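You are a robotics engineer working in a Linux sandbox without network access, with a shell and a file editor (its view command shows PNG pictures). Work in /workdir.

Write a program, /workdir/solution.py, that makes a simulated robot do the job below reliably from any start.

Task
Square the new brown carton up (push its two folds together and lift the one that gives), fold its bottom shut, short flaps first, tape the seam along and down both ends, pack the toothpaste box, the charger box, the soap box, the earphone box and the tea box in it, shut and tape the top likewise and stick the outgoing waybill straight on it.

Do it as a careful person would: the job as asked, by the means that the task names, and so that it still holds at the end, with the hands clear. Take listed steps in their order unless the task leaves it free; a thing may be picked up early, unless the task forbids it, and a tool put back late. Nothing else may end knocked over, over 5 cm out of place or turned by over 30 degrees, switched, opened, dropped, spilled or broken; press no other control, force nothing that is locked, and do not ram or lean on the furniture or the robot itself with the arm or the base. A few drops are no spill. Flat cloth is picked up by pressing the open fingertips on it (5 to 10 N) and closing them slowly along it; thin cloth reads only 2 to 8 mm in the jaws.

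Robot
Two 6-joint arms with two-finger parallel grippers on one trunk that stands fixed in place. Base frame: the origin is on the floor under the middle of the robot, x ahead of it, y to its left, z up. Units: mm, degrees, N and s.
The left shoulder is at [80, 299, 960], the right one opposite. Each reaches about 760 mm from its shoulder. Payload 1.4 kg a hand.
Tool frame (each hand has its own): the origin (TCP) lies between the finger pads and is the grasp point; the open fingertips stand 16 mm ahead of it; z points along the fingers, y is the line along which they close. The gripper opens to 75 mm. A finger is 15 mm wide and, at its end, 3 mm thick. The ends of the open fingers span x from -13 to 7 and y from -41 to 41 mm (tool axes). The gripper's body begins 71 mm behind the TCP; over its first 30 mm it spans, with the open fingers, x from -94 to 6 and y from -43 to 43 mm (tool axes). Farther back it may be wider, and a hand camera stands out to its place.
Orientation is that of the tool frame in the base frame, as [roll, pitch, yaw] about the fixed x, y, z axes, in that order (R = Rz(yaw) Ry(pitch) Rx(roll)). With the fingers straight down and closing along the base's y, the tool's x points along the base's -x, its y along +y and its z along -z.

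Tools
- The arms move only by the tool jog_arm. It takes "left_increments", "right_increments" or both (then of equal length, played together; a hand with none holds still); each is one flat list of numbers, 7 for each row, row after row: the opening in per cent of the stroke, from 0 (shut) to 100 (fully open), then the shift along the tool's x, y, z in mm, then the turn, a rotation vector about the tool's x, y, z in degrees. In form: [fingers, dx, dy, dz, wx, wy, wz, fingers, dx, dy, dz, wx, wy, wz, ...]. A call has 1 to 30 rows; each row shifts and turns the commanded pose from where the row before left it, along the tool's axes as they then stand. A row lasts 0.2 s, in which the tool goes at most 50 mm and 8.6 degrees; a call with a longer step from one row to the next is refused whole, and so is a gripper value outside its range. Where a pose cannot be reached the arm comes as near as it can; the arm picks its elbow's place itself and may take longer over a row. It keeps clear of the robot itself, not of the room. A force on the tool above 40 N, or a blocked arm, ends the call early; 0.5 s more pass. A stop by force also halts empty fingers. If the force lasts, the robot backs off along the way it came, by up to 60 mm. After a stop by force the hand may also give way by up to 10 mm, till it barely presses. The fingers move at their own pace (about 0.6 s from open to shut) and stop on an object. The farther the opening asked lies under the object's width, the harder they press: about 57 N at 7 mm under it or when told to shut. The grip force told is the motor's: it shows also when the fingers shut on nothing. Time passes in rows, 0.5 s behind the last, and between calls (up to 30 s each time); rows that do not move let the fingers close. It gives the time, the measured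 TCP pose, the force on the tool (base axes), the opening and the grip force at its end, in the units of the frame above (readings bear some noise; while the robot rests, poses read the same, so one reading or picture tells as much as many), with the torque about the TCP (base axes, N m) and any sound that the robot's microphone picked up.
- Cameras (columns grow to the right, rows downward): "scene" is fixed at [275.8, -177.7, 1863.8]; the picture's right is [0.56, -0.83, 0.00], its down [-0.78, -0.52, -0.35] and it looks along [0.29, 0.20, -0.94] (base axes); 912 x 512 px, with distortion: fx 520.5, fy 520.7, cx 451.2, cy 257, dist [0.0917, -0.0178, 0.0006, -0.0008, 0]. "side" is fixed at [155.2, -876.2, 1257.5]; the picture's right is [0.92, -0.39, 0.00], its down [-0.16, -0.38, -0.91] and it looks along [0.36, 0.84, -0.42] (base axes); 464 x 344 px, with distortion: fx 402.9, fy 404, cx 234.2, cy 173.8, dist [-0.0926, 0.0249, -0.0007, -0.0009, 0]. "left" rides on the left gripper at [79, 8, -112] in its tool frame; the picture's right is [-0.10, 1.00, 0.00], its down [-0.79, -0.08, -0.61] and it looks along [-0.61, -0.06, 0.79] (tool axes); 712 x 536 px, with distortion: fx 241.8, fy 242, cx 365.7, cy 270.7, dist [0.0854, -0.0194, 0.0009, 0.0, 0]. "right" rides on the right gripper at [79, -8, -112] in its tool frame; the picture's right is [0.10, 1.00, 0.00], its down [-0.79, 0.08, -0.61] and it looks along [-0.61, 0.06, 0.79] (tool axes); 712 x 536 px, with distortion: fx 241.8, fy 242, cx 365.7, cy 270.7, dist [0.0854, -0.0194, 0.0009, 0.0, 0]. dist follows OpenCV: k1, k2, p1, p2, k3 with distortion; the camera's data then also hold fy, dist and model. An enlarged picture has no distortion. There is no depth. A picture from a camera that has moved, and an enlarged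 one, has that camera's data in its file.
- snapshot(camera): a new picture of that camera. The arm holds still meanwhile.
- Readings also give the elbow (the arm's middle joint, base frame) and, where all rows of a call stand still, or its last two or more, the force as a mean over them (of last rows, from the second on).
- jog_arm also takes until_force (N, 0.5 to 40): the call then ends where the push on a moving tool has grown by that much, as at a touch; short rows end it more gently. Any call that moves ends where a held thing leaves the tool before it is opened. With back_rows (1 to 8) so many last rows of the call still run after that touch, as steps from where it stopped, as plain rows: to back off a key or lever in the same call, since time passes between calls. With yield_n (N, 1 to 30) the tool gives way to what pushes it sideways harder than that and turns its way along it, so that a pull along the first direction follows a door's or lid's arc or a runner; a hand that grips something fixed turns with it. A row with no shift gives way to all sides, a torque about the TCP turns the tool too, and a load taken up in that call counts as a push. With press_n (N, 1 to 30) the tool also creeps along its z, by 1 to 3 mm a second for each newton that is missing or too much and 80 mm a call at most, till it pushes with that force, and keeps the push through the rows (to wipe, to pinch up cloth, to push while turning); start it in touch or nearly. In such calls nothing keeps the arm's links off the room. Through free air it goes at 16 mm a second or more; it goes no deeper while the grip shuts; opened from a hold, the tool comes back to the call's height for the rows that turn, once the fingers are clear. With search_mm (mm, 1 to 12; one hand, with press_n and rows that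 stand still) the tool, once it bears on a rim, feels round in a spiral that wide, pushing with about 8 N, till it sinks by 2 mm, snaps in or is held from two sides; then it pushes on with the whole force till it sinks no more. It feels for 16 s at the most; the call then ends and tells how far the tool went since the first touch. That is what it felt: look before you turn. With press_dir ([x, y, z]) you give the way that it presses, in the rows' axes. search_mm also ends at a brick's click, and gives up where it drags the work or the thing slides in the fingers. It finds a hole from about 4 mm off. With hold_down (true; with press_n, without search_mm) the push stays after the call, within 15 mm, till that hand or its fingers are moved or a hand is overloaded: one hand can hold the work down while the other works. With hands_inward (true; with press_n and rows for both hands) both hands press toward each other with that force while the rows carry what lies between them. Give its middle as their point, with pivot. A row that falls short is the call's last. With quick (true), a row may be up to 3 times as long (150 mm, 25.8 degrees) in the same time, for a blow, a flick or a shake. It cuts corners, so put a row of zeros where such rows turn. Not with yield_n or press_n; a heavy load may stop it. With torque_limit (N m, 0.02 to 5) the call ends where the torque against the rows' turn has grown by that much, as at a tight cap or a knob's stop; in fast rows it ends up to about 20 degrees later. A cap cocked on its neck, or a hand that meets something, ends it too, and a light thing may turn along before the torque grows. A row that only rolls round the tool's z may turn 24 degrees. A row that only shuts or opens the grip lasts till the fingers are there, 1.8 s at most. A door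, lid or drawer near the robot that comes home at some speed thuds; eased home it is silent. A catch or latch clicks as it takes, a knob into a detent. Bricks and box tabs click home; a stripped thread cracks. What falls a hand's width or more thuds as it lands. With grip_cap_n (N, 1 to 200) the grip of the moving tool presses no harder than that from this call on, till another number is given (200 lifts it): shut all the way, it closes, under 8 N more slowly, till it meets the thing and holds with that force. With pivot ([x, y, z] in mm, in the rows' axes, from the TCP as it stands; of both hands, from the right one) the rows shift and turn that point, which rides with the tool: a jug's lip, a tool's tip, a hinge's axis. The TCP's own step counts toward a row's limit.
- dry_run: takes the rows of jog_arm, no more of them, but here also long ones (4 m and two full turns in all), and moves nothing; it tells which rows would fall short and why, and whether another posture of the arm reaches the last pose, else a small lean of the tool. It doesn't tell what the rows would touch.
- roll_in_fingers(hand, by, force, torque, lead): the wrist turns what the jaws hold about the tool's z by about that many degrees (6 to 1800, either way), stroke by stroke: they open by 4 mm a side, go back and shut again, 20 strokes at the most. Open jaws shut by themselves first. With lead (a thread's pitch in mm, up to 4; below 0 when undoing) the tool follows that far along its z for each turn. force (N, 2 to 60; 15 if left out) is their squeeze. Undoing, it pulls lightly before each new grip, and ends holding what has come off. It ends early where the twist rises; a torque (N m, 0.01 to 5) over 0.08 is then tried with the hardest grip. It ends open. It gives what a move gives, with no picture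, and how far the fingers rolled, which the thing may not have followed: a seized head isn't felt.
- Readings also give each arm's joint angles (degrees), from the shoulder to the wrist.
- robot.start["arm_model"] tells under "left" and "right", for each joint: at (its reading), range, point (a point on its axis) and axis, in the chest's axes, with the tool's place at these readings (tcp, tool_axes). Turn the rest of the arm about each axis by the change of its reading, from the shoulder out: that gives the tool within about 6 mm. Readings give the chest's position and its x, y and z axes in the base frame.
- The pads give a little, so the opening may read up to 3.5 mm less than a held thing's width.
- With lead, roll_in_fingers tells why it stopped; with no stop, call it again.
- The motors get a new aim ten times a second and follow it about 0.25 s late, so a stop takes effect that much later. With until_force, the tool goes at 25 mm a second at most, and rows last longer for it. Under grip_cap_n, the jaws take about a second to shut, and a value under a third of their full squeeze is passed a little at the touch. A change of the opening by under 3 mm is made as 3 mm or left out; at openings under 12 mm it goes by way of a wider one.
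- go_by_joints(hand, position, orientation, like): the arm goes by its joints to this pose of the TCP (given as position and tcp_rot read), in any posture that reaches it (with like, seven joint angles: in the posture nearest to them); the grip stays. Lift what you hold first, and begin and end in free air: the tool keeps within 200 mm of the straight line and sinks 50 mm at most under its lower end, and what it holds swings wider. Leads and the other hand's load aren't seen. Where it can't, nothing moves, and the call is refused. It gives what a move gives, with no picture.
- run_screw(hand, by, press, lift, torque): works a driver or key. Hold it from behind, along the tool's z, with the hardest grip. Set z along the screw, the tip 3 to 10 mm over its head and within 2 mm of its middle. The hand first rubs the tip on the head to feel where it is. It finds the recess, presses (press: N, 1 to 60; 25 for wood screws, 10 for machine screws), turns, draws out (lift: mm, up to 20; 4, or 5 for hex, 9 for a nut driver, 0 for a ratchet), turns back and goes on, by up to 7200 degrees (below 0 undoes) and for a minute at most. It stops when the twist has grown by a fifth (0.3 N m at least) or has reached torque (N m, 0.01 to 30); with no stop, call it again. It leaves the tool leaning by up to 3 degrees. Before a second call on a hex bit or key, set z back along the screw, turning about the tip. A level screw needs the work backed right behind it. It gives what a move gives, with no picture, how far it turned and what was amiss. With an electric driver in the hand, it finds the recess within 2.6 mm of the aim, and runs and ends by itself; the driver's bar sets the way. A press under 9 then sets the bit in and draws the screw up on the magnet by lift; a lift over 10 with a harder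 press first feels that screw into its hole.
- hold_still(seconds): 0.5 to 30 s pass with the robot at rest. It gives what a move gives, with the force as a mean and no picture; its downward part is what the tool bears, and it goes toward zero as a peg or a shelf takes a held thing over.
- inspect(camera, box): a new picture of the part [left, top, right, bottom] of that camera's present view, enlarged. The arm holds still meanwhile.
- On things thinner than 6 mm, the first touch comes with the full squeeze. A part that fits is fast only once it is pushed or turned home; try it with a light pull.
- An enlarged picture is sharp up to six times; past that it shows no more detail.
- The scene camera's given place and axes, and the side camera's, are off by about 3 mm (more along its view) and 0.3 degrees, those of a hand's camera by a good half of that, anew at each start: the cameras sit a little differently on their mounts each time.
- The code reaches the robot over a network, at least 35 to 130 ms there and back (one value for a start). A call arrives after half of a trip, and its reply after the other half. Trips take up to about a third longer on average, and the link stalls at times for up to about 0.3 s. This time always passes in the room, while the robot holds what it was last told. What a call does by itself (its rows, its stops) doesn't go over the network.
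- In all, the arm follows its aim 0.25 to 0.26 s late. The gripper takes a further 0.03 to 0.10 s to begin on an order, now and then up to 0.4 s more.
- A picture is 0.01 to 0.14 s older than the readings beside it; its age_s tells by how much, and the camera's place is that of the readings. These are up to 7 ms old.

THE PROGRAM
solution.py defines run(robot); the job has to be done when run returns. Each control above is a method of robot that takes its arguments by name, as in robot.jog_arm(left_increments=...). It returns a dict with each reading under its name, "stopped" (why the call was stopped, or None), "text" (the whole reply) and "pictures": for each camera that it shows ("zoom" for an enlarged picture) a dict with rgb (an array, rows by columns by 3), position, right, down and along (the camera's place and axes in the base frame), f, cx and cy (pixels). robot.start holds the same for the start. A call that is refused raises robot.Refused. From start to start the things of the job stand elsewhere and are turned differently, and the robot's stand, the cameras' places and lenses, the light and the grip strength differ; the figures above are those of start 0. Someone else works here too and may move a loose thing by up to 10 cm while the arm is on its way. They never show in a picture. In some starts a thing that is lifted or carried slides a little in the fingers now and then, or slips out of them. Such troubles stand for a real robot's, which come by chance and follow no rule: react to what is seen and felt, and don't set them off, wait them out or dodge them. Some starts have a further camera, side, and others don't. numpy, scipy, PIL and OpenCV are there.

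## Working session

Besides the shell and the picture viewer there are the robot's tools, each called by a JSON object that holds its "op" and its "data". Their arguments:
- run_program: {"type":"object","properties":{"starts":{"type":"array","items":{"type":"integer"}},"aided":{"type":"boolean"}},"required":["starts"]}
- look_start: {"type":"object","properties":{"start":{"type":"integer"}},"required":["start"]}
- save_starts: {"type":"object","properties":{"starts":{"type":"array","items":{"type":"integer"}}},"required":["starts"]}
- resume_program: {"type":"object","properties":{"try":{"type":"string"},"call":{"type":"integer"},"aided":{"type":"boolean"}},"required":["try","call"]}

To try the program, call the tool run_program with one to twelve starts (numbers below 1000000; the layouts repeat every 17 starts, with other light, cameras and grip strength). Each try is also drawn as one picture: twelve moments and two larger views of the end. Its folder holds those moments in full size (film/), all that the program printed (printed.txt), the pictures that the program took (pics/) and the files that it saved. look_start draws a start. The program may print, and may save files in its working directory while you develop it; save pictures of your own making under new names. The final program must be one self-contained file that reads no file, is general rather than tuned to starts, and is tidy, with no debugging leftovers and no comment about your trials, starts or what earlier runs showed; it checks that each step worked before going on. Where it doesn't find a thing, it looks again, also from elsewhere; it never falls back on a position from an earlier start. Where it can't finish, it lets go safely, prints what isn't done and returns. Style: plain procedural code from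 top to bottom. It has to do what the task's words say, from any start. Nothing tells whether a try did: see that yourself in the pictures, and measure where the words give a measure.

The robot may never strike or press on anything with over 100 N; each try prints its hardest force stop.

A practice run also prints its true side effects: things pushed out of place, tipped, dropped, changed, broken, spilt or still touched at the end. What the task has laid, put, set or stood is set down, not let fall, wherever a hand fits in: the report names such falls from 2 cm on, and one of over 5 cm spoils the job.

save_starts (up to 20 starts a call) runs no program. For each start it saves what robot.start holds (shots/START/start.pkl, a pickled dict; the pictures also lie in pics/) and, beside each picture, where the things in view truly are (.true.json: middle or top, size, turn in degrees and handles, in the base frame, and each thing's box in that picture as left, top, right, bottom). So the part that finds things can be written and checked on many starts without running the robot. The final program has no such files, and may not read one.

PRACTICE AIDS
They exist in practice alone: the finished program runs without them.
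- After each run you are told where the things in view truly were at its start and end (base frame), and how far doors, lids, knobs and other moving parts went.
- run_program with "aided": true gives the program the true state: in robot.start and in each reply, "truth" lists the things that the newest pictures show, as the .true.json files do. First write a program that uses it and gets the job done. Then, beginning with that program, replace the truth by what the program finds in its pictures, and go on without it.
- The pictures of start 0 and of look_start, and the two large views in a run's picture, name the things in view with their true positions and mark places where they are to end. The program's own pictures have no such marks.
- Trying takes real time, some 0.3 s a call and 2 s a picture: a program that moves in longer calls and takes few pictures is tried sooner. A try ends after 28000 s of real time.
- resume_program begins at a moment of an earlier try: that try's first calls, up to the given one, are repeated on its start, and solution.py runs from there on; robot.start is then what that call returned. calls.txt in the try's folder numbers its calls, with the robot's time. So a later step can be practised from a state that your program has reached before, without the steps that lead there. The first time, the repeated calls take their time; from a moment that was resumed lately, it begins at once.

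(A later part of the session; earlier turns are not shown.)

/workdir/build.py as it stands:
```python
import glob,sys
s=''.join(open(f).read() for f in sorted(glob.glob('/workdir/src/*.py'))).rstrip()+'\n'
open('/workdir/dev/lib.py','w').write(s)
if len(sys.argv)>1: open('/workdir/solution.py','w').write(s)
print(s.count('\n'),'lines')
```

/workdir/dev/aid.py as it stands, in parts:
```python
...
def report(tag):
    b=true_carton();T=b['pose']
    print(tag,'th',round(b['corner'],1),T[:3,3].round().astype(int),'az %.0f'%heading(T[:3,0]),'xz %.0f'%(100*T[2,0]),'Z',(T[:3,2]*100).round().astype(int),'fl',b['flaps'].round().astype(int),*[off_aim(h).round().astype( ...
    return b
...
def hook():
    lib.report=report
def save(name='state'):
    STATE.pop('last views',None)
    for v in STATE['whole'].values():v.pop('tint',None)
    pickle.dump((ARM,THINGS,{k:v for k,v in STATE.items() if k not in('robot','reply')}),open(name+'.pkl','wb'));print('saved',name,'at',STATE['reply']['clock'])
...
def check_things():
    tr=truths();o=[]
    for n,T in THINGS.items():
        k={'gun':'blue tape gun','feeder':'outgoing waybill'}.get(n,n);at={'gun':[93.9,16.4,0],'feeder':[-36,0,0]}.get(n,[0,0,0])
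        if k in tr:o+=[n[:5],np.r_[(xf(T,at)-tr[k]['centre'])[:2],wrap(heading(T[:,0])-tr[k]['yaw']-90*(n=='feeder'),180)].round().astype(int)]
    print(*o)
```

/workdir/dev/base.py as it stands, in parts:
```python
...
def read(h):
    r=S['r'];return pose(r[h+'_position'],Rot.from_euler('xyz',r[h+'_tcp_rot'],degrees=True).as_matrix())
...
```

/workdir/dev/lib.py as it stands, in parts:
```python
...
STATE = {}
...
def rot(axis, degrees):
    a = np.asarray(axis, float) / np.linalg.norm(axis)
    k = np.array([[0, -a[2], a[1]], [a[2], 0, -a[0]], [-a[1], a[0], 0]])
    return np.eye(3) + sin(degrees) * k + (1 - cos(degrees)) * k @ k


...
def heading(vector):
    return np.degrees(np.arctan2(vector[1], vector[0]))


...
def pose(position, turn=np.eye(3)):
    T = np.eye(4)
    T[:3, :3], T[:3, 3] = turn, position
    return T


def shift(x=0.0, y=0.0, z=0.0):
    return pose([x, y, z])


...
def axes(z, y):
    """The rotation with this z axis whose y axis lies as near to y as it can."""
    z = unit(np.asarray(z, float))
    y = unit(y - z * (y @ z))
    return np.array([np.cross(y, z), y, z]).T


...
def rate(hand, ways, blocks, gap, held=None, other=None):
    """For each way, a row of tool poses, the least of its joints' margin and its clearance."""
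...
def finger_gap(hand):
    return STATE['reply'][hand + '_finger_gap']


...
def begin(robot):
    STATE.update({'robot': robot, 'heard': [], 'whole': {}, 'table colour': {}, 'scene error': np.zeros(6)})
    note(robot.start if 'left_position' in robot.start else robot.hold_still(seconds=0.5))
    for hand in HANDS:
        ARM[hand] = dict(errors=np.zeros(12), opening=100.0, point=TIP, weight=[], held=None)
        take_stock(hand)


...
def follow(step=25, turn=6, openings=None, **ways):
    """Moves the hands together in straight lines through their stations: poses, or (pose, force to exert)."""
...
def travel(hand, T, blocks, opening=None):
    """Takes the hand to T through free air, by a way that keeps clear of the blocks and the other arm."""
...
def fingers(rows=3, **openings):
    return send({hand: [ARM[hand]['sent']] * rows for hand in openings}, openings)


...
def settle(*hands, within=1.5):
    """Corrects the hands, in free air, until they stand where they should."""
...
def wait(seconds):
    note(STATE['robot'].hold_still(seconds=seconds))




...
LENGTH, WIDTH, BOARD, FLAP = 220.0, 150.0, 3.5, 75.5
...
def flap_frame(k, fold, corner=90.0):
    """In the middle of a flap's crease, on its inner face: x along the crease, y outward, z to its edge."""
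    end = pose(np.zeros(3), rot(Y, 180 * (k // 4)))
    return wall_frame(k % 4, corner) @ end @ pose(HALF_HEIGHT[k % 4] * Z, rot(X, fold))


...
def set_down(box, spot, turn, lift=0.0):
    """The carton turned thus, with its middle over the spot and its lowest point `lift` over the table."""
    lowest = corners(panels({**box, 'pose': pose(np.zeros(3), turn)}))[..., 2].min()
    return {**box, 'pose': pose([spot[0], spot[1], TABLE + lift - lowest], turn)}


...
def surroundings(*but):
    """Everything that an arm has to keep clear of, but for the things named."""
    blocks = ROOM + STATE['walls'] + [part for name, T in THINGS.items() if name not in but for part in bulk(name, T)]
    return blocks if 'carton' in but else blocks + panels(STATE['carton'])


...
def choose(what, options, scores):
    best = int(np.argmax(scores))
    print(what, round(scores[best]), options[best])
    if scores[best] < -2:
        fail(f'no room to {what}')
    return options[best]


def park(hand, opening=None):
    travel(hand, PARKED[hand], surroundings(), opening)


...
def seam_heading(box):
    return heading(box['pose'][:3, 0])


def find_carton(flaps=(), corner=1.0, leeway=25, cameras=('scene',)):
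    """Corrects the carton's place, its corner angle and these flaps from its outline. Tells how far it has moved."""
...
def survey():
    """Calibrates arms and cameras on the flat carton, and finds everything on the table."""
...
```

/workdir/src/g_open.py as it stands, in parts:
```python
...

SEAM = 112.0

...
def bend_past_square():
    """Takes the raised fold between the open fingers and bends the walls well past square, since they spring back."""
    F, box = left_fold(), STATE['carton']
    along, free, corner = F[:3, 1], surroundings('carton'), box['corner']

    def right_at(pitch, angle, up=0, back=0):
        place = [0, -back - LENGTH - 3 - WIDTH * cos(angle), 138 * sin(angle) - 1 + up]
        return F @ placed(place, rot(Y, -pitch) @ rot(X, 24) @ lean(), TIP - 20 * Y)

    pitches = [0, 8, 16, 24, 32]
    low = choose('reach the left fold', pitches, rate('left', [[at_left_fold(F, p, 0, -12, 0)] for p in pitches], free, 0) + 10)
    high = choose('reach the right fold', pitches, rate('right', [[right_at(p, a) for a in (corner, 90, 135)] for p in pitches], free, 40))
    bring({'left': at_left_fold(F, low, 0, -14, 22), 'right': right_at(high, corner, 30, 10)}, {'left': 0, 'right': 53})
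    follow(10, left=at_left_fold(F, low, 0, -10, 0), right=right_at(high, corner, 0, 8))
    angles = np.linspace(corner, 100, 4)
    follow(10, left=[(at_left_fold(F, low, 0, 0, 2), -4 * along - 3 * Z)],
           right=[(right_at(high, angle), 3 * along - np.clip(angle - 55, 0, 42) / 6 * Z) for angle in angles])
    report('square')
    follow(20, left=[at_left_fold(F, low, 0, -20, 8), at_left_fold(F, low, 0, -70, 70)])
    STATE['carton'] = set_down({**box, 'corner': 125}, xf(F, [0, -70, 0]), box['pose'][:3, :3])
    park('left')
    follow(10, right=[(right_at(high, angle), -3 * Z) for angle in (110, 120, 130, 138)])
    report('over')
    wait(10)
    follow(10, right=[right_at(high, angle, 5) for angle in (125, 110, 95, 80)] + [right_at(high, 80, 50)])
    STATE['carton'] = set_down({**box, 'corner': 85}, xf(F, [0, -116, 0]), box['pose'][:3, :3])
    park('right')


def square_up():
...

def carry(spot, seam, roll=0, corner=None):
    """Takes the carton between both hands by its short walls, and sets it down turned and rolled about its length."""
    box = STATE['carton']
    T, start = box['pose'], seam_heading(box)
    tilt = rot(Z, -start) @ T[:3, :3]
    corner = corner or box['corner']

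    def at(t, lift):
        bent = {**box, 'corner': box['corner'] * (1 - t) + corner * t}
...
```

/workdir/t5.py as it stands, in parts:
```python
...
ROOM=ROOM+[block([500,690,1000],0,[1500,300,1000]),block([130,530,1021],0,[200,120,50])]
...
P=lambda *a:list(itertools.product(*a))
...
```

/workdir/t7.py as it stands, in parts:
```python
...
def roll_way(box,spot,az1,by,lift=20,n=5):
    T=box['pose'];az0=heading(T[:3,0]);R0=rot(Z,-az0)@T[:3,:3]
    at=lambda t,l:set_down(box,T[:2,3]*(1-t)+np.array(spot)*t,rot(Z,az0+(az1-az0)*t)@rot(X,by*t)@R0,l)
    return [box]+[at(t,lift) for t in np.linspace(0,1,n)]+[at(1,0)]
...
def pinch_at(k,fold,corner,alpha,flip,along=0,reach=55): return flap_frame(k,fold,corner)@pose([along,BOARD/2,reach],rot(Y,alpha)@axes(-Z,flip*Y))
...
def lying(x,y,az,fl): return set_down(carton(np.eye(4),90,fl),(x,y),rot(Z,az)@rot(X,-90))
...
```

{"op": "resume_program", "data": {"try": "052_start0", "call": 108, "aided": true}}

```text
start 0: the program ran to its end; ended at 228 s after 61 calls; force stops 0; side effects: none; picture: runs/054_start0/film.png
truly, at the start (base frame, mm): new brown carton middle [505.0, 99.0, 752.0], turned -68.0 degrees; toothpaste box middle [484.0, 305.0, 767.0], turned -7.0 degrees; new brown carton inside top [463.0, 82.0, 828.0], turned -68.0 degrees; charger box middle [617.0, 342.0, 767.0], turned -9.0 degrees; soap box middle [493.0, 398.0, 765.0], turned 154.0 degrees; earphone box middle [725.0, 379.0, 764.0], turned 6.0 degrees; tea box middle [676.0, 196.0, 770.0], turned 105.0 degrees; outgoing waybill middle [545.0, -448.0, 825.0], turned -69.0 degrees; new brown carton front bottom flap middle [422.0, 66.0, 752.0], turned to 0.0 degrees (shut 90.0, open 0.0); new brown carton left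 bottom flap middle [413.0, 100.0, 758.0], turned to 0.0 degrees (shut 90.0, open 0.0); new brown carton back bottom flap middle [478.0, -74.0, 761.0], turned to 0.0 degrees (shut 90.0, open 0.0); new brown carton left wall middle [492.0, 131.0, 758.0], turned to 2.0 degrees (shut 90.0, open 0.0); new brown carton right bottom flap middle [495.0, -105.0, 754.0], turned to -0.0 degrees (shut 90.0, open 0.0); door lever middle [189.0, 572.0, 1021.0], turned to -0.0 degrees (shut 0.0, open 40.0); new brown carton left top flap middle [571.0, 163.0, 758.0], turned to 0.0 degrees (shut 90.0, open 0.0); new brown carton back wall middle [560.0, -41.0, 761.0], turned to 178.0 degrees (shut 90.0, open 0.0)
truly, at the end (base frame, mm): new brown carton middle [379.0, 160.0, 752.0], turned -87.0 degrees; toothpaste box middle [478.0, 299.0, 770.0], turned -12.0 degrees; new brown carton inside top [334.0, 158.0, 828.0], turned -87.0 degrees; charger box middle [617.0, 342.0, 767.0], turned -9.0 degrees; soap box middle [493.0, 398.0, 765.0], turned 154.0 degrees; earphone box middle [725.0, 379.0, 764.0], turned 6.0 degrees; tea box middle [676.0, 196.0, 770.0], turned 105.0 degrees; outgoing waybill middle [545.0, -448.0, 825.0], turned -69.0 degrees; new brown carton left bottom flap middle [290.0, 224.0, 816.0], turned to 0.0 degrees (shut 90.0, open 0.0); door lever middle [189.0, 572.0, 1021.0], turned to -0.0 degrees (shut 0.0, open 40.0); new brown carton left wall middle [375.0, 228.0, 816.0], turned to 54.7 degrees (shut 90.0, open 0.0); new brown carton back bottom flap middle [295.0, 69.0, 878.0], turned to 0.0 degrees (shut 90.0, open 0.0); new brown carton front bottom flap middle [290.0, 155.0, 752.0], turned to 0.2 degrees (shut 90.0, open 0.0); new brown carton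 back wall middle [384.0, 74.0, 878.0], turned to 125.3 degrees (shut 90.0, open 0.0); new brown carton left top flap middle [460.0, 233.0, 816.0], turned to 1.1 degrees (shut 90.0, open 0.0); new brown carton right bottom flap middle [303.0, 1.0, 814.0], turned to 0.0 degrees (shut 90.0, open 0.0)
truly, parts that move: new brown carton front bottom flap turns from 90 (shut) to 0 (open) degrees: 0 at the start, 0 to 0.2 on the way, 0.2 at the end; new brown carton left bottom flap turns from 90 (shut) to 0 (open) degrees: 0 at the start, 0 to 0 on the way, 0 at the end; new brown carton back bottom flap turns from 90 (shut) to 0 (open) degrees: 0 at the start, 0 to 0 on the way, 0 at the end; new brown carton left wall turns from 90 (shut) to 0 (open) degrees: 2 at the start, 2 to 84 on the way, 54.7 at the end; new brown carton right bottom flap turns from 90 (shut) to 0 (open) degrees: -0 at the start, -0 to -0 on the way, 0 at the end; door lever turns from 0 (shut) to 40 (open) degrees: -0 at the start, -0 to -0 on the way, -0 at the end; new brown carton left top flap turns from 90 (shut) to 0 (open) degrees: 0 at the start, 0 to 1.2 on the way, 1.1 at the end; new brown carton back wall turns from 90 (shut) to 0 (open) degrees: 178 at the start, 96 to 178 on the way, 125.3 at the end
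take the carton by its ends 15 (30, 120, 1)
take the carton by its ends 9 (30, 60, 1)
near th 84.0 [418  43 828] az 95 xz -0 Z [-100   -8    0] fl [0 0 0 0 1 0 0 0] [ 4 -1  6] [ 1 -1  2] give 48 20
     [[33, 21, -10], [-19, 21, 16]] [[21, 35, 25], [-30, 35, -3]]
touch th 83.5 [416  39 828] az 97 xz -0 Z [-99 -12   0] fl [0 0 0 0 1 0 0 0] [-20   1 -17] [ 3 -5  2] give 17 19
     [[7, 3, 4], [-38, 3, 40]] [[21, 10, 26], [-29, 11, -3]]
squeezed th 83.3 [415  39 828] az 97 xz -0 Z [-99 -12   0] fl [0 0 0 0 1 0 0 0] [-24  -3 -18] [ 0 -1  3] give 30 32
     [[7, 1, 7], [-39, 2, 43]] [[21, 8, 27], [-30, 9, -1]]
carried th 72.5 [403  40 842] az 101 xz -13 Z [-98 -19   0] fl [0 0 0 0 1 0 0 0] [-31  -8 -23] [-3  1 -5] give 21 26
     [[37, 1, -6], [-7, 2, 32]] [[19, 8, 28], [-30, 8, -3]]
carried th 52.6 [399  43 859] az 103 xz -31 Z [-98 -22   0] fl [0 0 0 0 1 0 0 0] [-35 -20 -18] [-13  11  -5] give 8 15
     [[72, 2, -12], [39, 3, 36]] [[20, 12, 43], [-19, 9, 0]]
carried th 52.9 [399  42 871] az 99 xz -40 Z [-99 -16   0] fl [0 0 0 0 1 0 0 0] [-33 -21 -17] [-18  17   0] give 8 11
     [[87, -2, -14], [68, 4, 40]] [[7, 10, 44], [-19, 11, -8]]
carried th 56.8 [393  48 866] az 96 xz -36 Z [-99 -11   0] fl [0 0 0 0 1 0 0 0] [-30 -21 -16] [-17  19   2] give 4 3
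     [[97, -16, -20], [93, -9, 37]] [[-26, 12, 34], [-37, 13, -23]]
carried th 71.3 [388  50 849] az 94 xz -19 Z [-100   -6    0] fl [0 0 0 0 1 0 0 0] [-25 -22  -9] [-15  18   4] give 6 2
     [[99, -35, -28], [110, -29, 28]] [[-74, 12, 22], [-69, 13, -36]]
carried th 71.2 [390  46 844] az 95 xz -15 Z [-100   -8    0] fl [0 0 0 0 1 0 0 0] [-19 -23   5] [-13  17   4] give 17 2
     [[102, -33, -33], [126, -24, 19]] [[-84, 7, 21], [-65, 12, -34]]
carried th 69.7 [392  42 841] az 95 xz -12 Z [-100   -8    1] fl [0 0 0 0 1 0 0 0] [-10 -25  24] [-9 16  4] give 36 4
     [[102, -31, -37], [136, -19, 8]] [[-82, 4, 16], [-51, 12, -33]]
down th 73.1 [394  39 828] az 93 xz -0 Z [-100   -6    6] fl [0 0 0 0 1 0 0 0] [  1 -29  60] [-6  9 14] give 77 18
     [[103, -26, -40], [134, -12, 7]] [[-80, 3, 16], [-52, 12, -34]]
  found [415.7  54.9  92.6  88.1] 160 0.67
stands th 54.7 [381 117 815] az 93 xz -0 Z [-100   -6    0] fl [0 0 0 0 1 0 0 0] [ 3  2 -1] [-2  1  1] give 8 4
     [[113, 148, 169], [80, 196, 165]] [[-334, 161, 208], [-300, 113, 204]]
saved up at 227.1
```

```bash
cd /workdir; cat > t11.py <<'EOF'
from t7 import *
def pinch2(h,way,k,box_blocks):
    opts=P(range(-75,76,15),(1,-1),(-80,-40,0,40,80));box=way[0]
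    G=np.array([pinch_at(k,-5,box['corner'],*o) for o in opts]);C=np.array([b['pose'] for b in way]);ways=C[None]@G[:,None]
    ways=np.concatenate([ways[:,:1]@shift(0,0,-35),ways,ways[:,-1:]@shift(0,0,-30)],1)
    sc=rate(h,ways,ROOM,30);i=sc.argmax();return int(sc[i]),opts[i]
for x,wx in((335,370),(375,390),(415,430)):
  for az0 in(85,95):
    for az in(92,108):
      for fl in(np.zeros(8),[90]*4+[0]*4):
        if fl[0]==0:way=roll_way(lying(x,40,az0,fl),(wx,-20),az,90,lift=35);k=3
        else:way=roll_way(lying(x,0,az0,fl[::-1]),(wx,-20),az,90,lift=35);k=3
        print(x,az0,az,[pinch2(h,way,k,0) for h in HANDS],end=' ')
      print()
EOF
python t11.py
```

```text
335 85 92 [(-14, (-30, 1, 40)), (1, (45, -1, -40))] 335 85 92 [(-7, (-15, 1, -80)), (3, (30, -1, -40))] 
335 85 108 [(-14, (-30, 1, 40)), (-3, (60, -1, -80))] 335 85 108 [(2, (-15, 1, -40)), (1, (45, -1, -80))] 
335 95 92 [(-14, (-45, 1, 80)), (-8, (30, 1, -80))] 335 95 92 [(1, (-45, 1, 80)), (0, (15, -1, 40))] 
335 95 108 [(-2, (-30, 1, 0)), (-11, (60, -1, -80))] 335 95 108 [(3, (-30, 1, 40)), (-8, (45, -1, -80))] 
375 85 92 [(-12, (-75, -1, -80)), (-2, (60, -1, -80))] 375 85 92 [(-8, (-45, 1, 80)), (2, (30, -1, 0))] 
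375 85 108 [(-14, (-30, 1, 40)), (-8, (60, 1, -80))] 375 85 108 [(-2, (-15, 1, -40)), (-9, (30, 1, -40))] 
375 95 92 [(-14, (-45, 1, 80)), (-9, (60, -1, -80))] 375 95 92 [(1, (-45, 1, 80)), (-5, (15, 1, -40))] 
375 95 108 [(-6, (-45, 1, 80)), (-8, (75, 1, -80))] 375 95 108 [(7, (-15, 1, -80)), (-11, (30, 1, -80))] 
415 85 92 [(-8, (-75, -1, -80)), (-5, (75, -1, -80))] 415 85 92 [(-8, (-75, -1, -80)), (-7, (60, -1, -80))] 
415 85 108 [(-14, (-30, 1, 40)), (-8, (75, 1, -80))] 415 85 108 [(-7, (-45, 1, 80)), (-6, (75, 1, -80))] 
415 95 92 [(-14, (-45, 1, 40)), (-6, (45, 1, -80))] 415 95 92 [(-7, (-60, 1, 80)), (-7, (75, 1, 80))] 
415 95 108 [(-14, (-45, 1, 40)), (-4, (75, 1, -80))] 415 95 108 [(0, (-15, 1, -80)), (-5, (75, 1, -80))] 
```

```bash
cd /workdir; cat > t11.py <<'EOF'
from t7 import *
def pinch2(h,way,k,folds):
    opts=P(range(-60,61,15),(1,-1),(-80,-40,0,40,80));box=way[0]
    ways=np.array([[b['pose']@pinch_at(k,f,box['corner'],*o) for b,f in zip(way,folds)] for o in opts])
    ways=np.concatenate([ways[:,:1]@shift(0,0,-35),ways,ways[:,-1:]@shift(0,0,-30)],1)
    sc=rate(h,ways,ROOM,25);i=sc.argmax();return int(sc[i]),opts[i]
def way_(box,spot,az1):
    T=box['pose'];az0=heading(T[:3,0]);R0=rot(Z,-az0)@T[:3,:3]
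    at=lambda t,r,l:set_down(box,T[:2,3]*(1-t)+np.array(spot)*t,rot(Z,az0+(az1-az0)*t)@rot(X,r)@R0,l)
    return [box,at(0.2,20,20),at(.5,45,20),at(1,72,12),at(1,90,0)],(-16,0,0,0,17)
for x,wx in((335,370),(375,390),(415,400),(415,430)):
  for az0 in(85,95):
    for az in(92,108):
      for fl in(np.zeros(8),[0]*4+[90]*4):
        way,f=way_(lying(x,40 if fl[7]==0 else 0,az0,fl),(wx,-20),az)
        print(x,wx,az0,az,[pinch2(h,way,3,f) for h in HANDS],end=' ')
      print()
EOF
python t11.py
```

```text
335 370 85 92 [(14, (-30, 1, 80)), (32, (45, -1, -80))] 335 370 85 92 [(14, (-30, 1, 40)), (22, (45, -1, -80))] 
335 370 85 108 [(12, (-30, 1, 80)), (32, (45, -1, -80))] 335 370 85 108 [(14, (-30, 1, 40)), (22, (45, -1, -80))] 
335 370 95 92 [(15, (-30, 1, 80)), (20, (45, -1, -80))] 335 370 95 92 [(22, (-45, 1, 80)), (14, (30, -1, -40))] 
335 370 95 108 [(13, (-45, 1, 80)), (20, (45, -1, -80))] 335 370 95 108 [(22, (-45, 1, 80)), (14, (30, -1, -40))] 
375 390 85 92 [(10, (-15, 1, 0)), (31, (45, -1, -80))] 375 390 85 92 [(23, (-30, 1, 80)), (29, (30, -1, -80))] 
375 390 85 108 [(8, (-15, 1, 0)), (31, (45, -1, -80))] 375 390 85 108 [(23, (-30, 1, 80)), (30, (30, -1, -80))] 
375 390 95 92 [(17, (-30, 1, 40)), (26, (30, -1, -80))] 375 390 95 92 [(27, (-30, 1, 40)), (25, (15, -1, -40))] 
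375 390 95 108 [(17, (-30, 1, 40)), (25, (30, -1, -80))] 375 390 95 108 [(27, (-30, 1, 40)), (25, (15, -1, -40))] 
415 400 85 92 [(6, (-30, 1, 40)), (30, (30, -1, -40))] 415 400 85 92 [(24, (-30, 1, 80)), (28, (30, -1, -80))] 
415 400 85 108 [(6, (-30, 1, 40)), (30, (45, -1, -80))] 415 400 85 108 [(24, (-30, 1, 80)), (29, (30, -1, -80))] 
415 400 95 92 [(18, (-30, 1, 40)), (24, (30, -1, -40))] 415 400 95 92 [(27, (-30, 1, 40)), (27, (15, -1, -40))] 
415 400 95 108 [(18, (-30, 1, 40)), (24, (30, -1, -40))] 415 400 95 108 [(27, (-30, 1, 40)), (28, (15, -1, -40))] 
415 430 85 92 [(6, (-45, 1, 80)), (30, (45, -1, -80))] 415 430 85 92 [(19, (-15, 1, 0)), (27, (30, -1, -40))] 
415 430 85 108 [(6, (-30, 1, 40)), (27, (45, -1, -80))] 415 430 85 108 [(19, (-15, 1, 0)), (27, (30, -1, -40))] 
415 430 95 92 [(15, (-45, 1, 80)), (23, (45, -1, -80))] 415 430 95 92 [(27, (-30, 1, 40)), (24, (30, -1, -80))] 
415 430 95 108 [(15, (-45, 1, 80)), (23, (45, -1, -80))] 415 430 95 108 [(27, (-30, 1, 40)), (26, (15, -1, -40))] 
```

```bash
cd /workdir; python - <<'EOF'
p='/workdir/src/g_open.py';s=open(p).read()
s=s.replace("    wait(10)\n","    wait(30)\n")
s=s.replace('''def carry(''','''def work_site():
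    return np.array([max(390, STATE['front'] + 95), -20, SEAM])


def moved(box, site, share, roll, lift):
    """The carton when it has gone this share of the way to a site, rolled about its length and lifted."""
    now = np.r_[box['pose'][:2, 3], seam_heading(box)]
    x, y, seam = now + (site - now) * share
    return set_down(box, (x, y), rot(Z, seam) @ rot(X, roll) @ rot(Z, -now[2]) @ box['pose'][:3, :3], lift)


def stand_up():
    """Pinches the upper flap of the lying carton and stands it up at the work site, with that end on top."""
    box, site = STATE['carton'], work_site()
    way = [moved(box, site, *step) for step in ((0, 0, 0), (0, 12, 6), (0.2, 25, 22), (0.5, 45, 22), (1, 72, 14), (1, 80, 0), (1, 90, 0))]
    bends = (-16, -6, 0, 0, 0, 7, 17)

    def pinching(slant, flip, aside):
        grip = pose([aside, BOARD / 2, 52], rot(Y, slant) @ axes(-Z, flip * Y))
        poses = [b['pose'] @ flap_frame(3, bend, b['corner']) @ grip for b, bend in zip(way, bends)]
        poses[0][:3, 3] = (box['pose'] @ flap_frame(3, box['flaps'][3], box['corner']) @ grip)[:3, 3]
        return [poses[0] @ shift(z=-60)] + poses + [poses[-1] @ shift(z=-45)]

    options = [(slant, flip, aside) for slant in range(-15, 61, 15) for flip in (1, -1) for aside in (-75, -50, -25, 0)]
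    scores = rate('right', [pinching(*o) for o in options], surroundings('carton'), 37)
    poses = pinching(*choose('pinch the flap', options, np.minimum(scores, 20) + [o[2] / 10 for o in options] + 8))
    travel('right', poses[0], surroundings(), 50)
    settle('right')
    if find_carton() > 8:
        return stand_up()
    follow(15, right=poses[1])
    fingers(5, right=0)
    report('pinched %.1f' % finger_gap('right'))
    follow(12, 4, right=poses[2:6])
    report('up')
    follow(8, 3, right=poses[6:8])
    report('down')
    fingers(4, right=25)
    follow(15, openings={'right': 45}, right=poses[8])
    STATE['carton'] = way[-1]
    park('right')
    find_carton(range(4), corner=4)
    report('stands')


def carry(''').replace("SEAM = 112.0","SEAM = 108.0")
open(p,'w').write(s)
EOF
python build.py; cat > solution.py <<'EOF'
import sys; sys.path.insert(0,'/workdir/dev')
from aid import *
def run(robot):
    begin(robot);hook();survey();STATE.pop('views');check_things();save('surveyed')
    square_up();save('squared');stand_up();save()
EOF
```

```text
1216 lines
```

{"op": "run_program", "data": {"starts": [9,0], "aided": true}}

```text
start 9: the program ran to its end; ended at 284 s after 192 calls; force stops 0; side effects: none; picture: runs/055_start9/film.png
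truly, at the start (base frame, mm): new brown carton middle [302.0, 110.0, 752.0], turned -77.0 degrees; toothpaste box middle [207.0, 385.0, 767.0], turned 70.0 degrees; new brown carton inside top [259.0, 100.0, 828.0], turned -77.0 degrees; charger box middle [523.0, 171.0, 767.0], turned -101.0 degrees; soap box middle [308.0, 459.0, 765.0], turned -104.0 degrees; earphone box middle [311.0, 332.0, 764.0], turned 179.0 degrees; tea box middle [420.0, 348.0, 770.0], turned 105.0 degrees; outgoing waybill middle [217.0, -445.0, 825.0], turned -86.0 degrees; new brown carton back bottom flap middle [249.0, -56.0, 761.0], turned to 0.0 degrees (shut 90.0, open 0.0); new brown carton back wall middle [335.0, -36.0, 761.0], turned to 178.0 degrees (shut 90.0, open 0.0); new brown carton right bottom flap middle [260.0, -89.0, 754.0], turned to -0.0 degrees (shut 90.0, open 0.0); new brown carton right wall middle [343.0, -71.0, 754.0], turned to 2.0 degrees (shut 90.0, open 0.0); new brown carton back top flap middle [422.0, -17.0, 761.0], turned to 0.0 degrees (shut 90.0, open 0.0); new brown carton front bottom flap middle [216.0, 90.0, 752.0], turned to 0.0 degrees (shut 90.0, open 0.0); new brown carton right top flap middle [426.0, -52.0, 754.0], turned to -0.0 degrees (shut 90.0, open 0.0); new brown carton left bottom flap middle [212.0, 126.0, 758.0], turned to 0.0 degrees (shut 90.0, open 0.0)
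truly, at the end (base frame, mm): new brown carton middle [311.0, -33.0, 876.0], turned -70.0 degrees; toothpaste box middle [207.0, 385.0, 767.0], turned 70.0 degrees; new brown carton inside top [383.0, -8.0, 921.0], turned -70.0 degrees; charger box middle [523.0, 171.0, 767.0], turned -101.0 degrees; soap box middle [308.0, 459.0, 765.0], turned -104.0 degrees; earphone box middle [311.0, 332.0, 764.0], turned 179.0 degrees; tea box middle [420.0, 348.0, 770.0], turned 105.0 degrees; outgoing waybill middle [217.0, -445.0, 825.0], turned -86.0 degrees; new brown carton left bottom flap middle [348.0, 91.0, 961.0], turned to 0.1 degrees (shut 90.0, open 0.0); label feeder middle [253.0, -442.0, 787.0], turned -86.0 degrees; new brown carton right bottom flap middle [422.0, -119.0, 961.0], turned to 0.2 degrees (shut 90.0, open 0.0); new brown carton front bottom flap middle [311.0, -33.0, 965.0], turned to 1.0 degrees (shut 90.0, open 0.0); blue tape gun middle [340.0, -265.0, 779.0], turned 1.0 degrees; new brown carton left wall middle [348.0, 91.0, 876.0], turned to 84.8 degrees (shut 90.0, open 0.0); new brown carton right wall middle [423.0, -119.0, 876.0], turned to 84.8 degrees (shut 90.0, open 0.0); new brown carton left top flap middle [348.0, 91.0, 792.0], turned to 1.2 degrees (shut 90.0, open 0.0)
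truly, parts that move: new brown carton back bottom flap turns from 90 (shut) to 0 (open) degrees: 0 at the start, -12.8 to 12.7 on the way, 1.1 at the end; new brown carton back wall turns from 90 (shut) to 0 (open) degrees: 178 at the start, 45 to 178 on the way, 95.2 at the end; new brown carton right bottom flap turns from 90 (shut) to 0 (open) degrees: -0 at the start, -0 to 0.2 on the way, 0.2 at the end; new brown carton right wall turns from 90 (shut) to 0 (open) degrees: 2 at the start, 2 to 135 on the way, 84.8 at the end; new brown carton back top flap turns from 90 (shut) to 0 (open) degrees: 0 at the start, 0 to 0.1 on the way, 0 at the end; new brown carton front bottom flap turns from 90 (shut) to 0 (open) degrees: 0 at the start, 0 to 5.4 on the way, 1 at the end; new brown carton right top flap turns from 90 (shut) to 0 (open) degrees: -0 at the start, -0 to 0.1 on the way, 0.1 at the end; new brown carton left bottom flap turns from 90 (shut) to 0 (open) degrees: 0 at the start, 0 to 0.1 on the way, 0.1 at the end
und [325.8  21.3  91.4   2. ] 160 1.0
left up th 2.0 [335  29 771] az 91 xz 9 Z [-100   -3    0] fl [0 0 0 0 0 0 0 0] [-1 -5  4] [-1 10 -2] give 74 58
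right up 4 th 2.0 [333  31 787] az 92 xz -14 Z [-100   -5   -2] fl [0 0 0 0 0 0 0 0] [-5 -3 -4] [2 4 3] give 49 74
reach the left fold 27 (0, 0)
reach the right fold 27 (0, 0)
  found [325.2  21.9  92.    2. ] 160 1.0
left up th 2.0 [332  28 772] az 93 xz 11 Z [-100   -5    0] fl [0 0 0 0 0 0 0 0] [-6 -6  7] [ 2 10 -2] give 70 59
right up 3 th 2.0 [335  28 789] az 94 xz -11 Z [-100   -7   -3] fl [0 0 0 0 0 0 0 0] [-8 -6  1] [12  1  2] give 45 75
reach the left fold 27 (0, 0)
reach the right fold 27 (0, 0)
  found [325.2  19.8  93.    2. ] 160 1.0
left up th 10.7 [334  28 773] az 93 xz 16 Z [-100   -6    0] fl [0 0 0 0 0 0 0 0] [ 4 -7  7] [ 3  9 -2] give 79 57
right up 13 th 29.5 [333  27 793] az 94 xz 5 Z [-100   -8    0] fl [0 0 0 0 0 0 0 0] [  0 -13   6] [8 4 6] give 37 72
open th 105.7 [332  55 832] az 91 xz 1 Z [-100   -2    1] fl [0 0 0 0 4 0 0 0] [8 2 0] [3 4 1] give 13 25
  found [326.4 -18.2  92.2  45.3] 160 0.83
rests th 44.0 [335 -11 806] az 93 xz 0 Z [-100   -4    0] fl [0 0 0 0 1 0 0 0] [ 3  0 -1] [2 1 0] give 8 8
reach the left fold 39 0
reach the right fold 38 16
square th 106.6 [331  55 828] az 93 xz 3 Z [-100   -5    0] fl [0 0 0 0 4 0 0 0] [-2  1 -2] [0 5 3] give 12 27
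over th 135.0 [332 110 806] az 93 xz -0 Z [-100   -5    0] fl [0 0 0 0 4 0 0 0] [-1  1  1] [ 3 -1 10] give 3 27
  found [321.6  30.5  91.4  90.6] 160 0.96
squared th 85.0 [329  45 829] az 92 xz 0 Z [-100   -4    0] fl [0 0 0 0 1 0 0 0] [0 1 2] [2 3 3] give 2 6
saved squared at 250.2
pinch the flap 15 (45, -1, -50)
  found [311.6  16.2  93.   90.4] 160 0.98
pinch the flap 10 (30, -1, 0)
cut short: ["right hand out of reach, approached as far as the arm can: row 7 (row 7: the arm would meet the robot's body; short by 13.0 mm and 5.0 degrees)"]
  found [318.4  13.7  92.9  90.2] 160 0.88
pinched 2.7 th 67.1 [328  41 824] az 91 xz -0 Z [-100   -1    2] fl [  0   0   1 -13   1   0   0   0] [0 1 3] [2 2 8] give 2 8
up th 78.1 [400  -4 901] az 108 xz -5 Z [-34  -6  94] fl [ 0  0  1 -1  1  0  0  0] [0 1 3] [-2  2  3] give 2 7
down th 85.7 [421   5 885] az 108 xz 0 Z [-14  -5  99] fl [ 0  0  1 13  1  0  0  0] [0 1 3] [ 9 12 28] give 2 38
  found [378.5 -20.9 109.4  85.1  -0.2   2.7   0.3   2.5] 160 0.92
stands th 84.8 [385 -14 876] az 110 xz 0 Z [  0   0 100] fl [ 0  0  1 13  1  0  0  0] [0 1 3] [-4  3  2] give 2 5
saved state at 283.6

start 0: the program ran to its end; ended at 297 s after 197 calls; force stops 1, the hardest at 40 N; side effects: none; picture: runs/055_start0/film.png
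truly, at the start (base frame, mm): new brown carton middle [505.0, 99.0, 752.0], turned -68.0 degrees; toothpaste box middle [484.0, 305.0, 767.0], turned -7.0 degrees; new brown carton inside top [463.0, 82.0, 828.0], turned -68.0 degrees; charger box middle [617.0, 342.0, 767.0], turned -9.0 degrees; soap box middle [493.0, 398.0, 765.0], turned 154.0 degrees; earphone box middle [725.0, 379.0, 764.0], turned 6.0 degrees; tea box middle [676.0, 196.0, 770.0], turned 105.0 degrees; outgoing waybill middle [545.0, -448.0, 825.0], turned -69.0 degrees; new brown carton front bottom flap middle [422.0, 66.0, 752.0], turned to 0.0 degrees (shut 90.0, open 0.0); new brown carton left bottom flap middle [413.0, 100.0, 758.0], turned to 0.0 degrees (shut 90.0, open 0.0); new brown carton back bottom flap middle [478.0, -74.0, 761.0], turned to 0.0 degrees (shut 90.0, open 0.0); new brown carton left wall middle [492.0, 131.0, 758.0], turned to 2.0 degrees (shut 90.0, open 0.0); new brown carton right bottom flap middle [495.0, -105.0, 754.0], turned to -0.0 degrees (shut 90.0, open 0.0); door lever middle [189.0, 572.0, 1021.0], turned to -0.0 degrees (shut 0.0, open 40.0); new brown carton left top flap middle [571.0, 163.0, 758.0], turned to 0.0 degrees (shut 90.0, open 0.0); new brown carton back wall middle [560.0, -41.0, 761.0], turned to 178.0 degrees (shut 90.0, open 0.0)
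truly, at the end (base frame, mm): new brown carton middle [412.0, -37.0, 876.0], turned -89.0 degrees; toothpaste box middle [484.0, 305.0, 767.0], turned -7.0 degrees; new brown carton inside top [488.0, -36.0, 921.0], turned -89.0 degrees; charger box middle [617.0, 342.0, 767.0], turned -9.0 degrees; soap box middle [493.0, 398.0, 765.0], turned 154.0 degrees; earphone box middle [725.0, 379.0, 764.0], turned 6.0 degrees; tea box middle [676.0, 196.0, 770.0], turned 105.0 degrees; outgoing waybill middle [545.0, -448.0, 825.0], turned -69.0 degrees; door lever middle [189.0, 572.0, 1021.0], turned to -0.0 degrees (shut 0.0, open 40.0); new brown carton right bottom flap middle [487.0, -166.0, 961.0], turned to 0.0 degrees (shut 90.0, open 0.0); new brown carton front bottom flap middle [412.0, -37.0, 965.0], turned to 0.1 degrees (shut 90.0, open 0.0); new brown carton right wall middle [488.0, -166.0, 876.0], turned to 75.7 degrees (shut 90.0, open 0.0); new brown carton right top flap middle [488.0, -166.0, 792.0], turned to 0.2 degrees (shut 90.0, open 0.0); new brown carton left bottom flap middle [486.0, 57.0, 961.0], turned to 0.0 degrees (shut 90.0, open 0.0); new brown carton front top flap middle [413.0, -37.0, 788.0], turned to 1.2 degrees (shut 90.0, open 0.0); door middle [-100.0, 572.0, 999.0], turned to 0.0 degrees (shut 0.0, open 100.0)
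truly, parts that move: new brown carton front bottom flap turns from 90 (shut) to 0 (open) degrees: 0 at the start, 0 to 0.1 on the way, 0.1 at the end; new brown carton left bottom flap turns from 90 (shut) to 0 (open) degrees: 0 at the start, 0 to 0 on the way, 0 at the end; new brown carton back bottom flap turns from 90 (shut) to 0 (open) degrees: 0 at the start, -11.8 to 11.5 on the way, 1.5 at the end; new brown carton left wall turns from 90 (shut) to 0 (open) degrees: 2 at the start, 2 to 104.1 on the way, 82.2 at the end; new brown carton right bottom flap turns from 90 (shut) to 0 (open) degrees: -0 at the start, -0 to -0 on the way, 0 at the end; door lever turns from 0 (shut) to 40 (open) degrees: -0 at the start, -0 to -0 on the way, -0 at the end; new brown carton left top flap turns from 90 (shut) to 0 (open) degrees: 0 at the start, 0 to 4.3 on the way, 1.2 at the end; new brown carton back wall turns from 90 (shut) to 0 (open) degrees: 178 at the start, 45 to 178 on the way, 97.8 at the end
und [404.   14.1  95.    2. ] 160 1.0
left up th 8.1 [408  22 768] az 96 xz 11 Z [-99 -11   0] fl [0 0 0 0 0 0 0 0] [-8 -8  2] [-4 15 -1] give 90 65
right up 12 th 27.3 [409  20 789] az 98 xz 2 Z [-99 -13   0] fl [0 0 0 0 0 0 0 0] [-10 -14   3] [ 3 10  7] give 40 71
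open th 81.6 [403  77 835] az 99 xz -4 Z [-99 -15   1] fl [0 0 0 0 0 0 0 0] [-15  44   1] [ 2 17  7] give 58 12
cut short: stopped in row 7 (left hand): the force on the tool passed its limit at 40 N (the readings are from after the stop); the commanded pose is now the measured one
  found [437.9  -3.9  94.3  15.3] 160 0.55
rests th 55.9 [410  34 830] az 95 xz -9 Z [-100   -9    0] fl [0 0 0 0 0 0 0 0] [0 0 0] [0 0 0] give 0 0
reach the left fold 27 (0, 0)
reach the right fold 27 (0, 0)
  found [412.6   1.   93.8  15.3] 160 0.66
reach the left fold 27 (0, 0)
reach the right fold 27 (0, 0)
  found [411.6   2.1  94.3  15.3] 160 0.71
left up th 33.4 [412  12 801] az 94 xz 13 Z [-100   -8    0] fl [0 0 0 0 0 0 0 0] [ -1 -10   7] [-2 17  0] give 95 60
right up 110 th 84.2 [411  17 843] az 95 xz 11 Z [-100   -9   -1] fl [0 0 0 0 0 0 0 0] [ -7 -49  24] [-2 75 20] give 1 8
open th 83.3 [414  48 857] az 95 xz -25 Z [-100   -9   -2] fl [0 0 0 0 0 0 0 0] [-4 12  3] [ 4 14 13] give 24 12
  found [413.7 -36.4  93.5  32.9] 160 0.84
rests th 32.0 [422 -31 794] az 94 xz -0 Z [-100   -7    0] fl [0 0 0 0 0 0 0 0] [-2  1  0] [0 0 2] give 6 11
reach the left fold 39 0
reach the right fold 38 32
square th 102.8 [419  49 829] az 96 xz 2 Z [-100  -10    0] fl [0 0 0 0 4 0 0 0] [8 0 3] [ 3  7 11] give 9 51
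over th 135.0 [422 101 806] az 96 xz -0 Z [-100  -10    0] fl [0 0 0 0 4 0 0 0] [-3  0 -3] [10  2 15] give 4 40
  found [413.6  21.2  94.5  85.8] 160 0.99
squared th 83.8 [420  30 828] az 96 xz -0 Z [-100  -10    0] fl [0 0 0 0 1 0 0 0] [-4  0 -3] [3 2 6] give 4 6
saved squared at 266.1
pinch the flap 24 (15, -1, 0)
  found [413.6  21.3  94.7  85.8] 160 1.0
pinched 2.7 th 82.9 [420  30 829] az 94 xz -0 Z [-100   -8    2] fl [  0   0   0 -12   1   0   0   0] [-4  0 -3] [ 3  4 14] give 3 16
up th 82.4 [410 -12 905] az 109 xz -1 Z [-30  -9  95] fl [ 0  0  0 -1  1  0  0  0] [-4  0 -3] [-1  3 -5] give 3 3
down th 82.9 [431  -4 886] az 110 xz 0 Z [-14  -5  99] fl [ 0  0  0 12  1  0  0  0] [-4  0 -3] [ 8  9 16] give 3 31
  found [457.5 -36.2 102.3  85.    4.4 -14.1  11.   -4.9] 160 0.34
stands th 75.7 [487 -55 876] az 91 xz 0 Z [  0   0 100] fl [ 0  0  0 12  1  0  1  0] [-4  0 -3] [-1  3  1] give 3 6
saved state at 296.4
```

```bash
cd /workdir; head -c 2600 runs/055_start9/printed.txt | cut -c1-170; echo ....; head -c 1500 runs/055_start0/printed.txt | cut -c1-170 | tail -9
```

```text
toothpaste box 0.34
charger box 0.85
soap box 0.62
earphone box 0.61
tea box 0.49
gun 0.41
feeder 0.65
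tooth [ -3 -43  22] charg [-9 -8  1] soap  [ 0 -5  0] earph [-1 -4 -1] tea b [-2 -6  0] gun [-11 -16  -5] feede [-25  -6  -1]
saved surveyed at 103.5
lay the carton 56 [330.   19.8  90. ]
press on the carton 34 (0, 30)
press on the carton 34 (20, 30)
  found [311.2  29.8 102.1   2. ] 160 1.0
  found [325.9  21.   90.7   2. ] 160 1.0
slid th 2.0 [334  28 756] az 91 xz 0 Z [-100   -2    0] fl [0 0 0 0 0 0 0 0] [-4  2  0] [-1  1  0] give 7 11
reach the left fold 27 (0, 0)
reach the right fold 27 (0, 0)
  found [325.7  20.9  90.7   2. ] 160 0.99
left up th 2.0 [334  29 771] az 91 xz 9 Z [-100   -2    0] fl [0 0 0 0 0 0 0 0] [-3 -4  3] [ 2 10 -2] give 65 60
right up 4 th 2.0 [337  31 787] az 92 xz -13 Z [-100   -5   -3] fl [0 0 0 0 0 0 0 0] [-3 -4 -2] [11  3  1] give 49 73
reach the left fold 27 (0, 0)
reach the right fold 27 (0, 0)
  found [325.8  21.3  91.4   2. ] 160 1.0
left up th 2.0 [335  29 771] az 91 xz 9 Z [-100   -3    0] fl [0 0 0 0 0 0 0 0] [-1 -5  4] [-1 10 -2] give 74 58
right up 4 th 2.0 [333  31 787] az 92 xz -14 Z [-100   -5   -2] fl [0 0 0 0 0 0 0 0] [-5 -3 -4] [2 4 3] give 49 74
reach the left fold 27 (0, 0)
reach the right fold 27 (0, 0)
  found [325.2  21.9  92.    2. ] 160 1.0
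left up th 2.0 [332  28 772] az 93 xz 11 Z [-100   -5    0] fl [0 0 0 0 0 0 0 0] [-6 -6  7] [ 2 10 -2] give 70 59
right up 3 th 2.0 [335  28 789] az 94 xz -11 Z [-100   -7   -3] fl [0 0 0 0 0 0 0 0] [-8 -6  1] [12  1  2] give 45 75
reach the left fold 27 (0, 0)
reach the right fold 27 (0, 0)
  found [325.2  19.8  93.    2. ] 160 1.0
left up th 10.7 [334  28 773] az 93 xz 16 Z [-100   -6    0] fl [0 0 0 0 0 0 0 0] [ 4 -7  7] [ 3  9 -2] give 79 57
right up 13 th 29.5 [333  27 793] az 94 xz 5 Z [-100   -8    0] fl [0 0 0 0 0 0 0 0] [  0 -13   6] [8 4 6] give 37 72
open th 105.7 [332  55 832] az 91 xz 1 Z [-100   -2    1] fl [0 0 0 0 4 0 0 0] [8 2 0] [3 4 1] give 13 25
  found [326.4 -18.2  92.2  45.3] 160 0.83
rests th 44.0 [335 -11 806] az 93 xz 0 Z [-100   -4    0] fl [0 0 0 0 1 0 0 0] [ 3  0 -1] [2 1 0] give 8 8
reach the left fold 39 0
reach the right fold 38 16
square th 106.6 [331  55 828] az 93 xz 3 Z [-100   -5    0] fl [0 0 0 0 4 0 0 0] [-2  1 -2] [0 5 3] give 12 27
over th 135.0 [332 110 806] az 93 xz -0 Z [-100   -5    0] fl [0 0 0 0 4 0 0 0] [-1  1  1] [ 3 -1 10] give 3 27
  found [321.6  30.5  91.4  90.6] 160 0.96
squared th 85.0 [329  45 829] az 92 xz 0 Z [-100   -4    0] fl [0 0 0 0 1 0 0 0] [0 1 2] [2 3 3] give 2 6
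saved squared at 250.2
pinch the fla
....
  found [408.6  17.4  93.2   2. ] 160 1.0
left up th 2.0 [414  28 767] az 94 xz 6 Z [-100   -7    0] fl [0 0 0 0 0 0 0 0] [-6 -4  1] [ 2 17  0] give 79 64
right up 5 th 2.0 [415  24 787] az 97 xz -16 Z [-99 -12  -2] fl [0 0 0 0 0 0 0 0] [-12 -10  -2] [14  6  8] give 45 79
reach the left fold 27 (0, 0)
reach the right fold 27 (0, 0)
  found [403.9  14.2  95.    2. ] 160 0.99
reach the left fold 27 (0, 0)
reach the right fold 27 (0, 0)
  found [
```

```bash
cd /workdir; cat runs/031_start16/solution.py | cut -c1-220; cat runs/032_start16/solution.py | cut -c1-220; cut -c1-200 runs/032_start16/printed.txt | head -20; cat runs/033_start16/solution.py | cut -c1-220
```

```text
import sys; sys.path.insert(0,'/workdir/dev')
from exp import *
def run(robot):
    resume(robot)
    T,th,fl=report('free');K={'left':2,'right':3}
    def at(p,F=0,r=58):
        o={}
        for h in HANDS:
            W=T@flap_frame(K[h],th,p);o[h]=push(h,on_face(W,lean(-SIDE[h]*80,35),r),-F*W[:3,1])
        return o
    def sweep(a,b,F):
        way=[at(p,F) for p in np.linspace(a,b,5)[1:]]
        move(v=12,**{h:[w[h] for w in way] for h in HANDS});report('p%d F%d'%(b,F))
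    sweep(60,30,0)
    sweep(50,120,8);sweep(120,135,8);sweep(135,150,8);shots('a',[400,0,900],220,('side','scene'))
    sweep(130,40,0);note(robot.hold_still(seconds=5));report('later')
    sweep(70,135,8);note(robot.hold_still(seconds=20));report('held');sweep(130,40,0)
    note(robot.hold_still(seconds=20));report('later')
import sys; sys.path.insert(0,'/workdir/dev')
from exp import *
def run(robot):
    resume(robot)
    T,th,fl=report('free');m=midof(T,th)[:2]
    park('right',0)
    C=lambda t,lift:tipped(m*(1-t)+np.array([475,80])*t,45*t,90,lift,th)@flap_pinch(0,th,0,30,-1,0)
    travel('left',C(0,0)@pose([0,0,-55]),45);go(v=15,left=C(0,0));grip('left',0,4)
    go(v=15,w=5,left=[C(0,35),C(.5,35),C(1,35)]);go(v=6,left=C(1,2));grip('left',45,3);go(v=20,left=C(1,2)@pose([0,0,-55]))
    T,th,fl=report('turned');K={'left':1,'right':0};R={'left':lean(285,50,0),'right':lean(60,50,0)}
    def at(p,F=0,r=55):
        o={}
        for h in HANDS:
            W=T@flap_frame(K[h],th,p);o[h]=push(h,on_face(W,R[h],r),-F*W[:3,1])
        return o
    for h in HANDS:travel(h,on_face(T@flap_frame(K[h],th,-20),R[h],55),0)
    def sweep(a,b,F):
        way=[at(p,F) for p in np.linspace(a,b,4)[1:]]
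        move(v=10,**{h:[w[h] for w in way] for h in HANDS});report('p%d F%d'%(b,F))
    sweep(-20,0,0);sweep(0,20,4);sweep(20,50,8);shots('a',[475,80,900],220,('side','scene'));sweep(50,90,10);sweep(90,90,14)
    shots('b',[475,80,900],220,('side','scene'))
    note(robot.hold_still(seconds=10));report('held');sweep(90,60,3);sweep(60,15,0)
free th 87.4 mid [398.    7.5 873.9] X [   3.   -0. -100.] Y [ -1. 100.  -0.] fl [-1. -1. 95. 95. nan nan nan  1.] lF[ 1.  0. -1.] rF[ 0.  1. -0.]
turned th 87.4 mid [468.1  72.8 875.9] X [   0.   -0. -100.] Y [-69.  72.  -0.] fl [-0. -1. 89. 89. -1. nan nan nan] lF[-3.  3. -4.] rF[ 2. -0.  0.]
p0 F0 th 87.4 mid [468.   73.  875.9] X [   0.    0. -100.] Y [-69.  72.   0.] fl [-0. -1. 89. 89. nan  1. nan nan] lF[9. 1. 2.] rF[-4. -4. -2.]
p20 F4 th 87.4 mid [463.5  70.7 875.9] X [   0.    0. -100.] Y [-70.  72.   0.] fl [12. 10. 89. 89. -0. nan nan nan] lF[12.  4.  4.] rF[-6. -7.  0.]
p50 F8 th 87.4 mid [462.8  70.  875.7] X [   0.   -0. -100.] Y [-70.  72.  -0.] fl [40. 39. 89. 89.  1. nan nan nan] lF[8. 4. 6.] rF[-6. -6.  5.]
p90 F10 th 87.4 mid [463.   70.3 875.4] X [  -0.   -0. -100.] Y [-70.  72.  -0.] fl [90. 90. 90. 90.  1. nan nan nan] lF[ 5. -0.  9.] rF[-1. -1.  9.]
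p90 F14 th 87.4 mid [463.   70.3 875.4] X [  -0.   -0. -100.] Y [-70.  72.  -0.] fl [90. 90. 90. 90.  1. nan nan nan] lF[ 4. -0. 12.] rF[-1. -1. 13.]
held th 87.4 mid [462.9  70.3 875.4] X [  -0.   -0. -100.] Y [-70.  72.  -0.] fl [90. 90. 90. 90.  1. nan nan nan] lF[ 3. -0. 12.] rF[-1. -1. 13.]
p60 F3 th 87.4 mid [463.3  70.4 875.5] X [  -0.   -0. -100.] Y [-70.  72.  -0.] fl [69. 65. 90. 90.  0. nan nan nan] lF[-7.  1. -2.] rF[5. 3. 1.]
p15 F0 th 87.4 mid [463.9  71.2 875.6] X [   0.   -0. -100.] Y [-70.  72.  -0.] fl [53. 53. 90. 90.  0. nan nan nan] lF[-8.  0. -3.] rF[4. 2. 2.]
import sys; sys.path.insert(0,'/workdir/dev')
from exp import *
def run(robot):
    resume(robot)
    T,th,fl=report('free');m=midof(T,th)[:2];az=np.degrees(np.arctan2(T[1,1],T[0,1]))
    park('left',0)
    G0=pose([444.3,-288.5,778],rot(Z,10));H=grasp(40,0);up=pose([0,0,70])
    travel('right',up@G0@H,70);go(v=15,right=G0@H);grip('right',0,4);print(gaps())
    G1=pose([378,-340,778],rot(Z,80))
    move(v=15,w=5,right=[with_gun(up@G0,H),with_gun(up@pose([390,-300,778],rot(Z,45)),H),with_gun(up@G1,H)])
    move(v=8,right=[with_gun(pose([0,0,10])@G1,H),with_gun(G1,H,w=0)]);grip('right',70,3);go(right=up@G1@H)
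    S['gun held']=True;H=grasp(20,1,42)
    travel('right',pose([0,0,90])@G1@H,70);shots('g',[400,-250,780],220,('scene',))
    go(v=15,right=G1@H);grip('right',0,4);print(gaps(),qof('right'))
    move(v=15,right=with_gun(pose([0,0,130])@G1,H))
    A=with_gun(gun_at(m,929,az,-170,-45,0),H);q1=solve('right',A);q0=ik('right',S['cmd']['right'],qof('right'))[0];print(q0,q1)
    play({'right':along('right',route('right',q0,q1,things(),22,gun_balls(H)),30,5)})
    shots('a',[475,0,950],260,('side','scene'));report('gun')
    R=lean(az+180,40);p=np.r_[m,929]+rot(Z,az)@[45,0,0]
    travel('left',tip(p+[0,0,60],R),65)
    move(v=8,left=push('left',tip(p,R),[0,0,-15]),grips={'left':55});report('held')
    shots('b',[475,0,950],260,('side','scene'))
```

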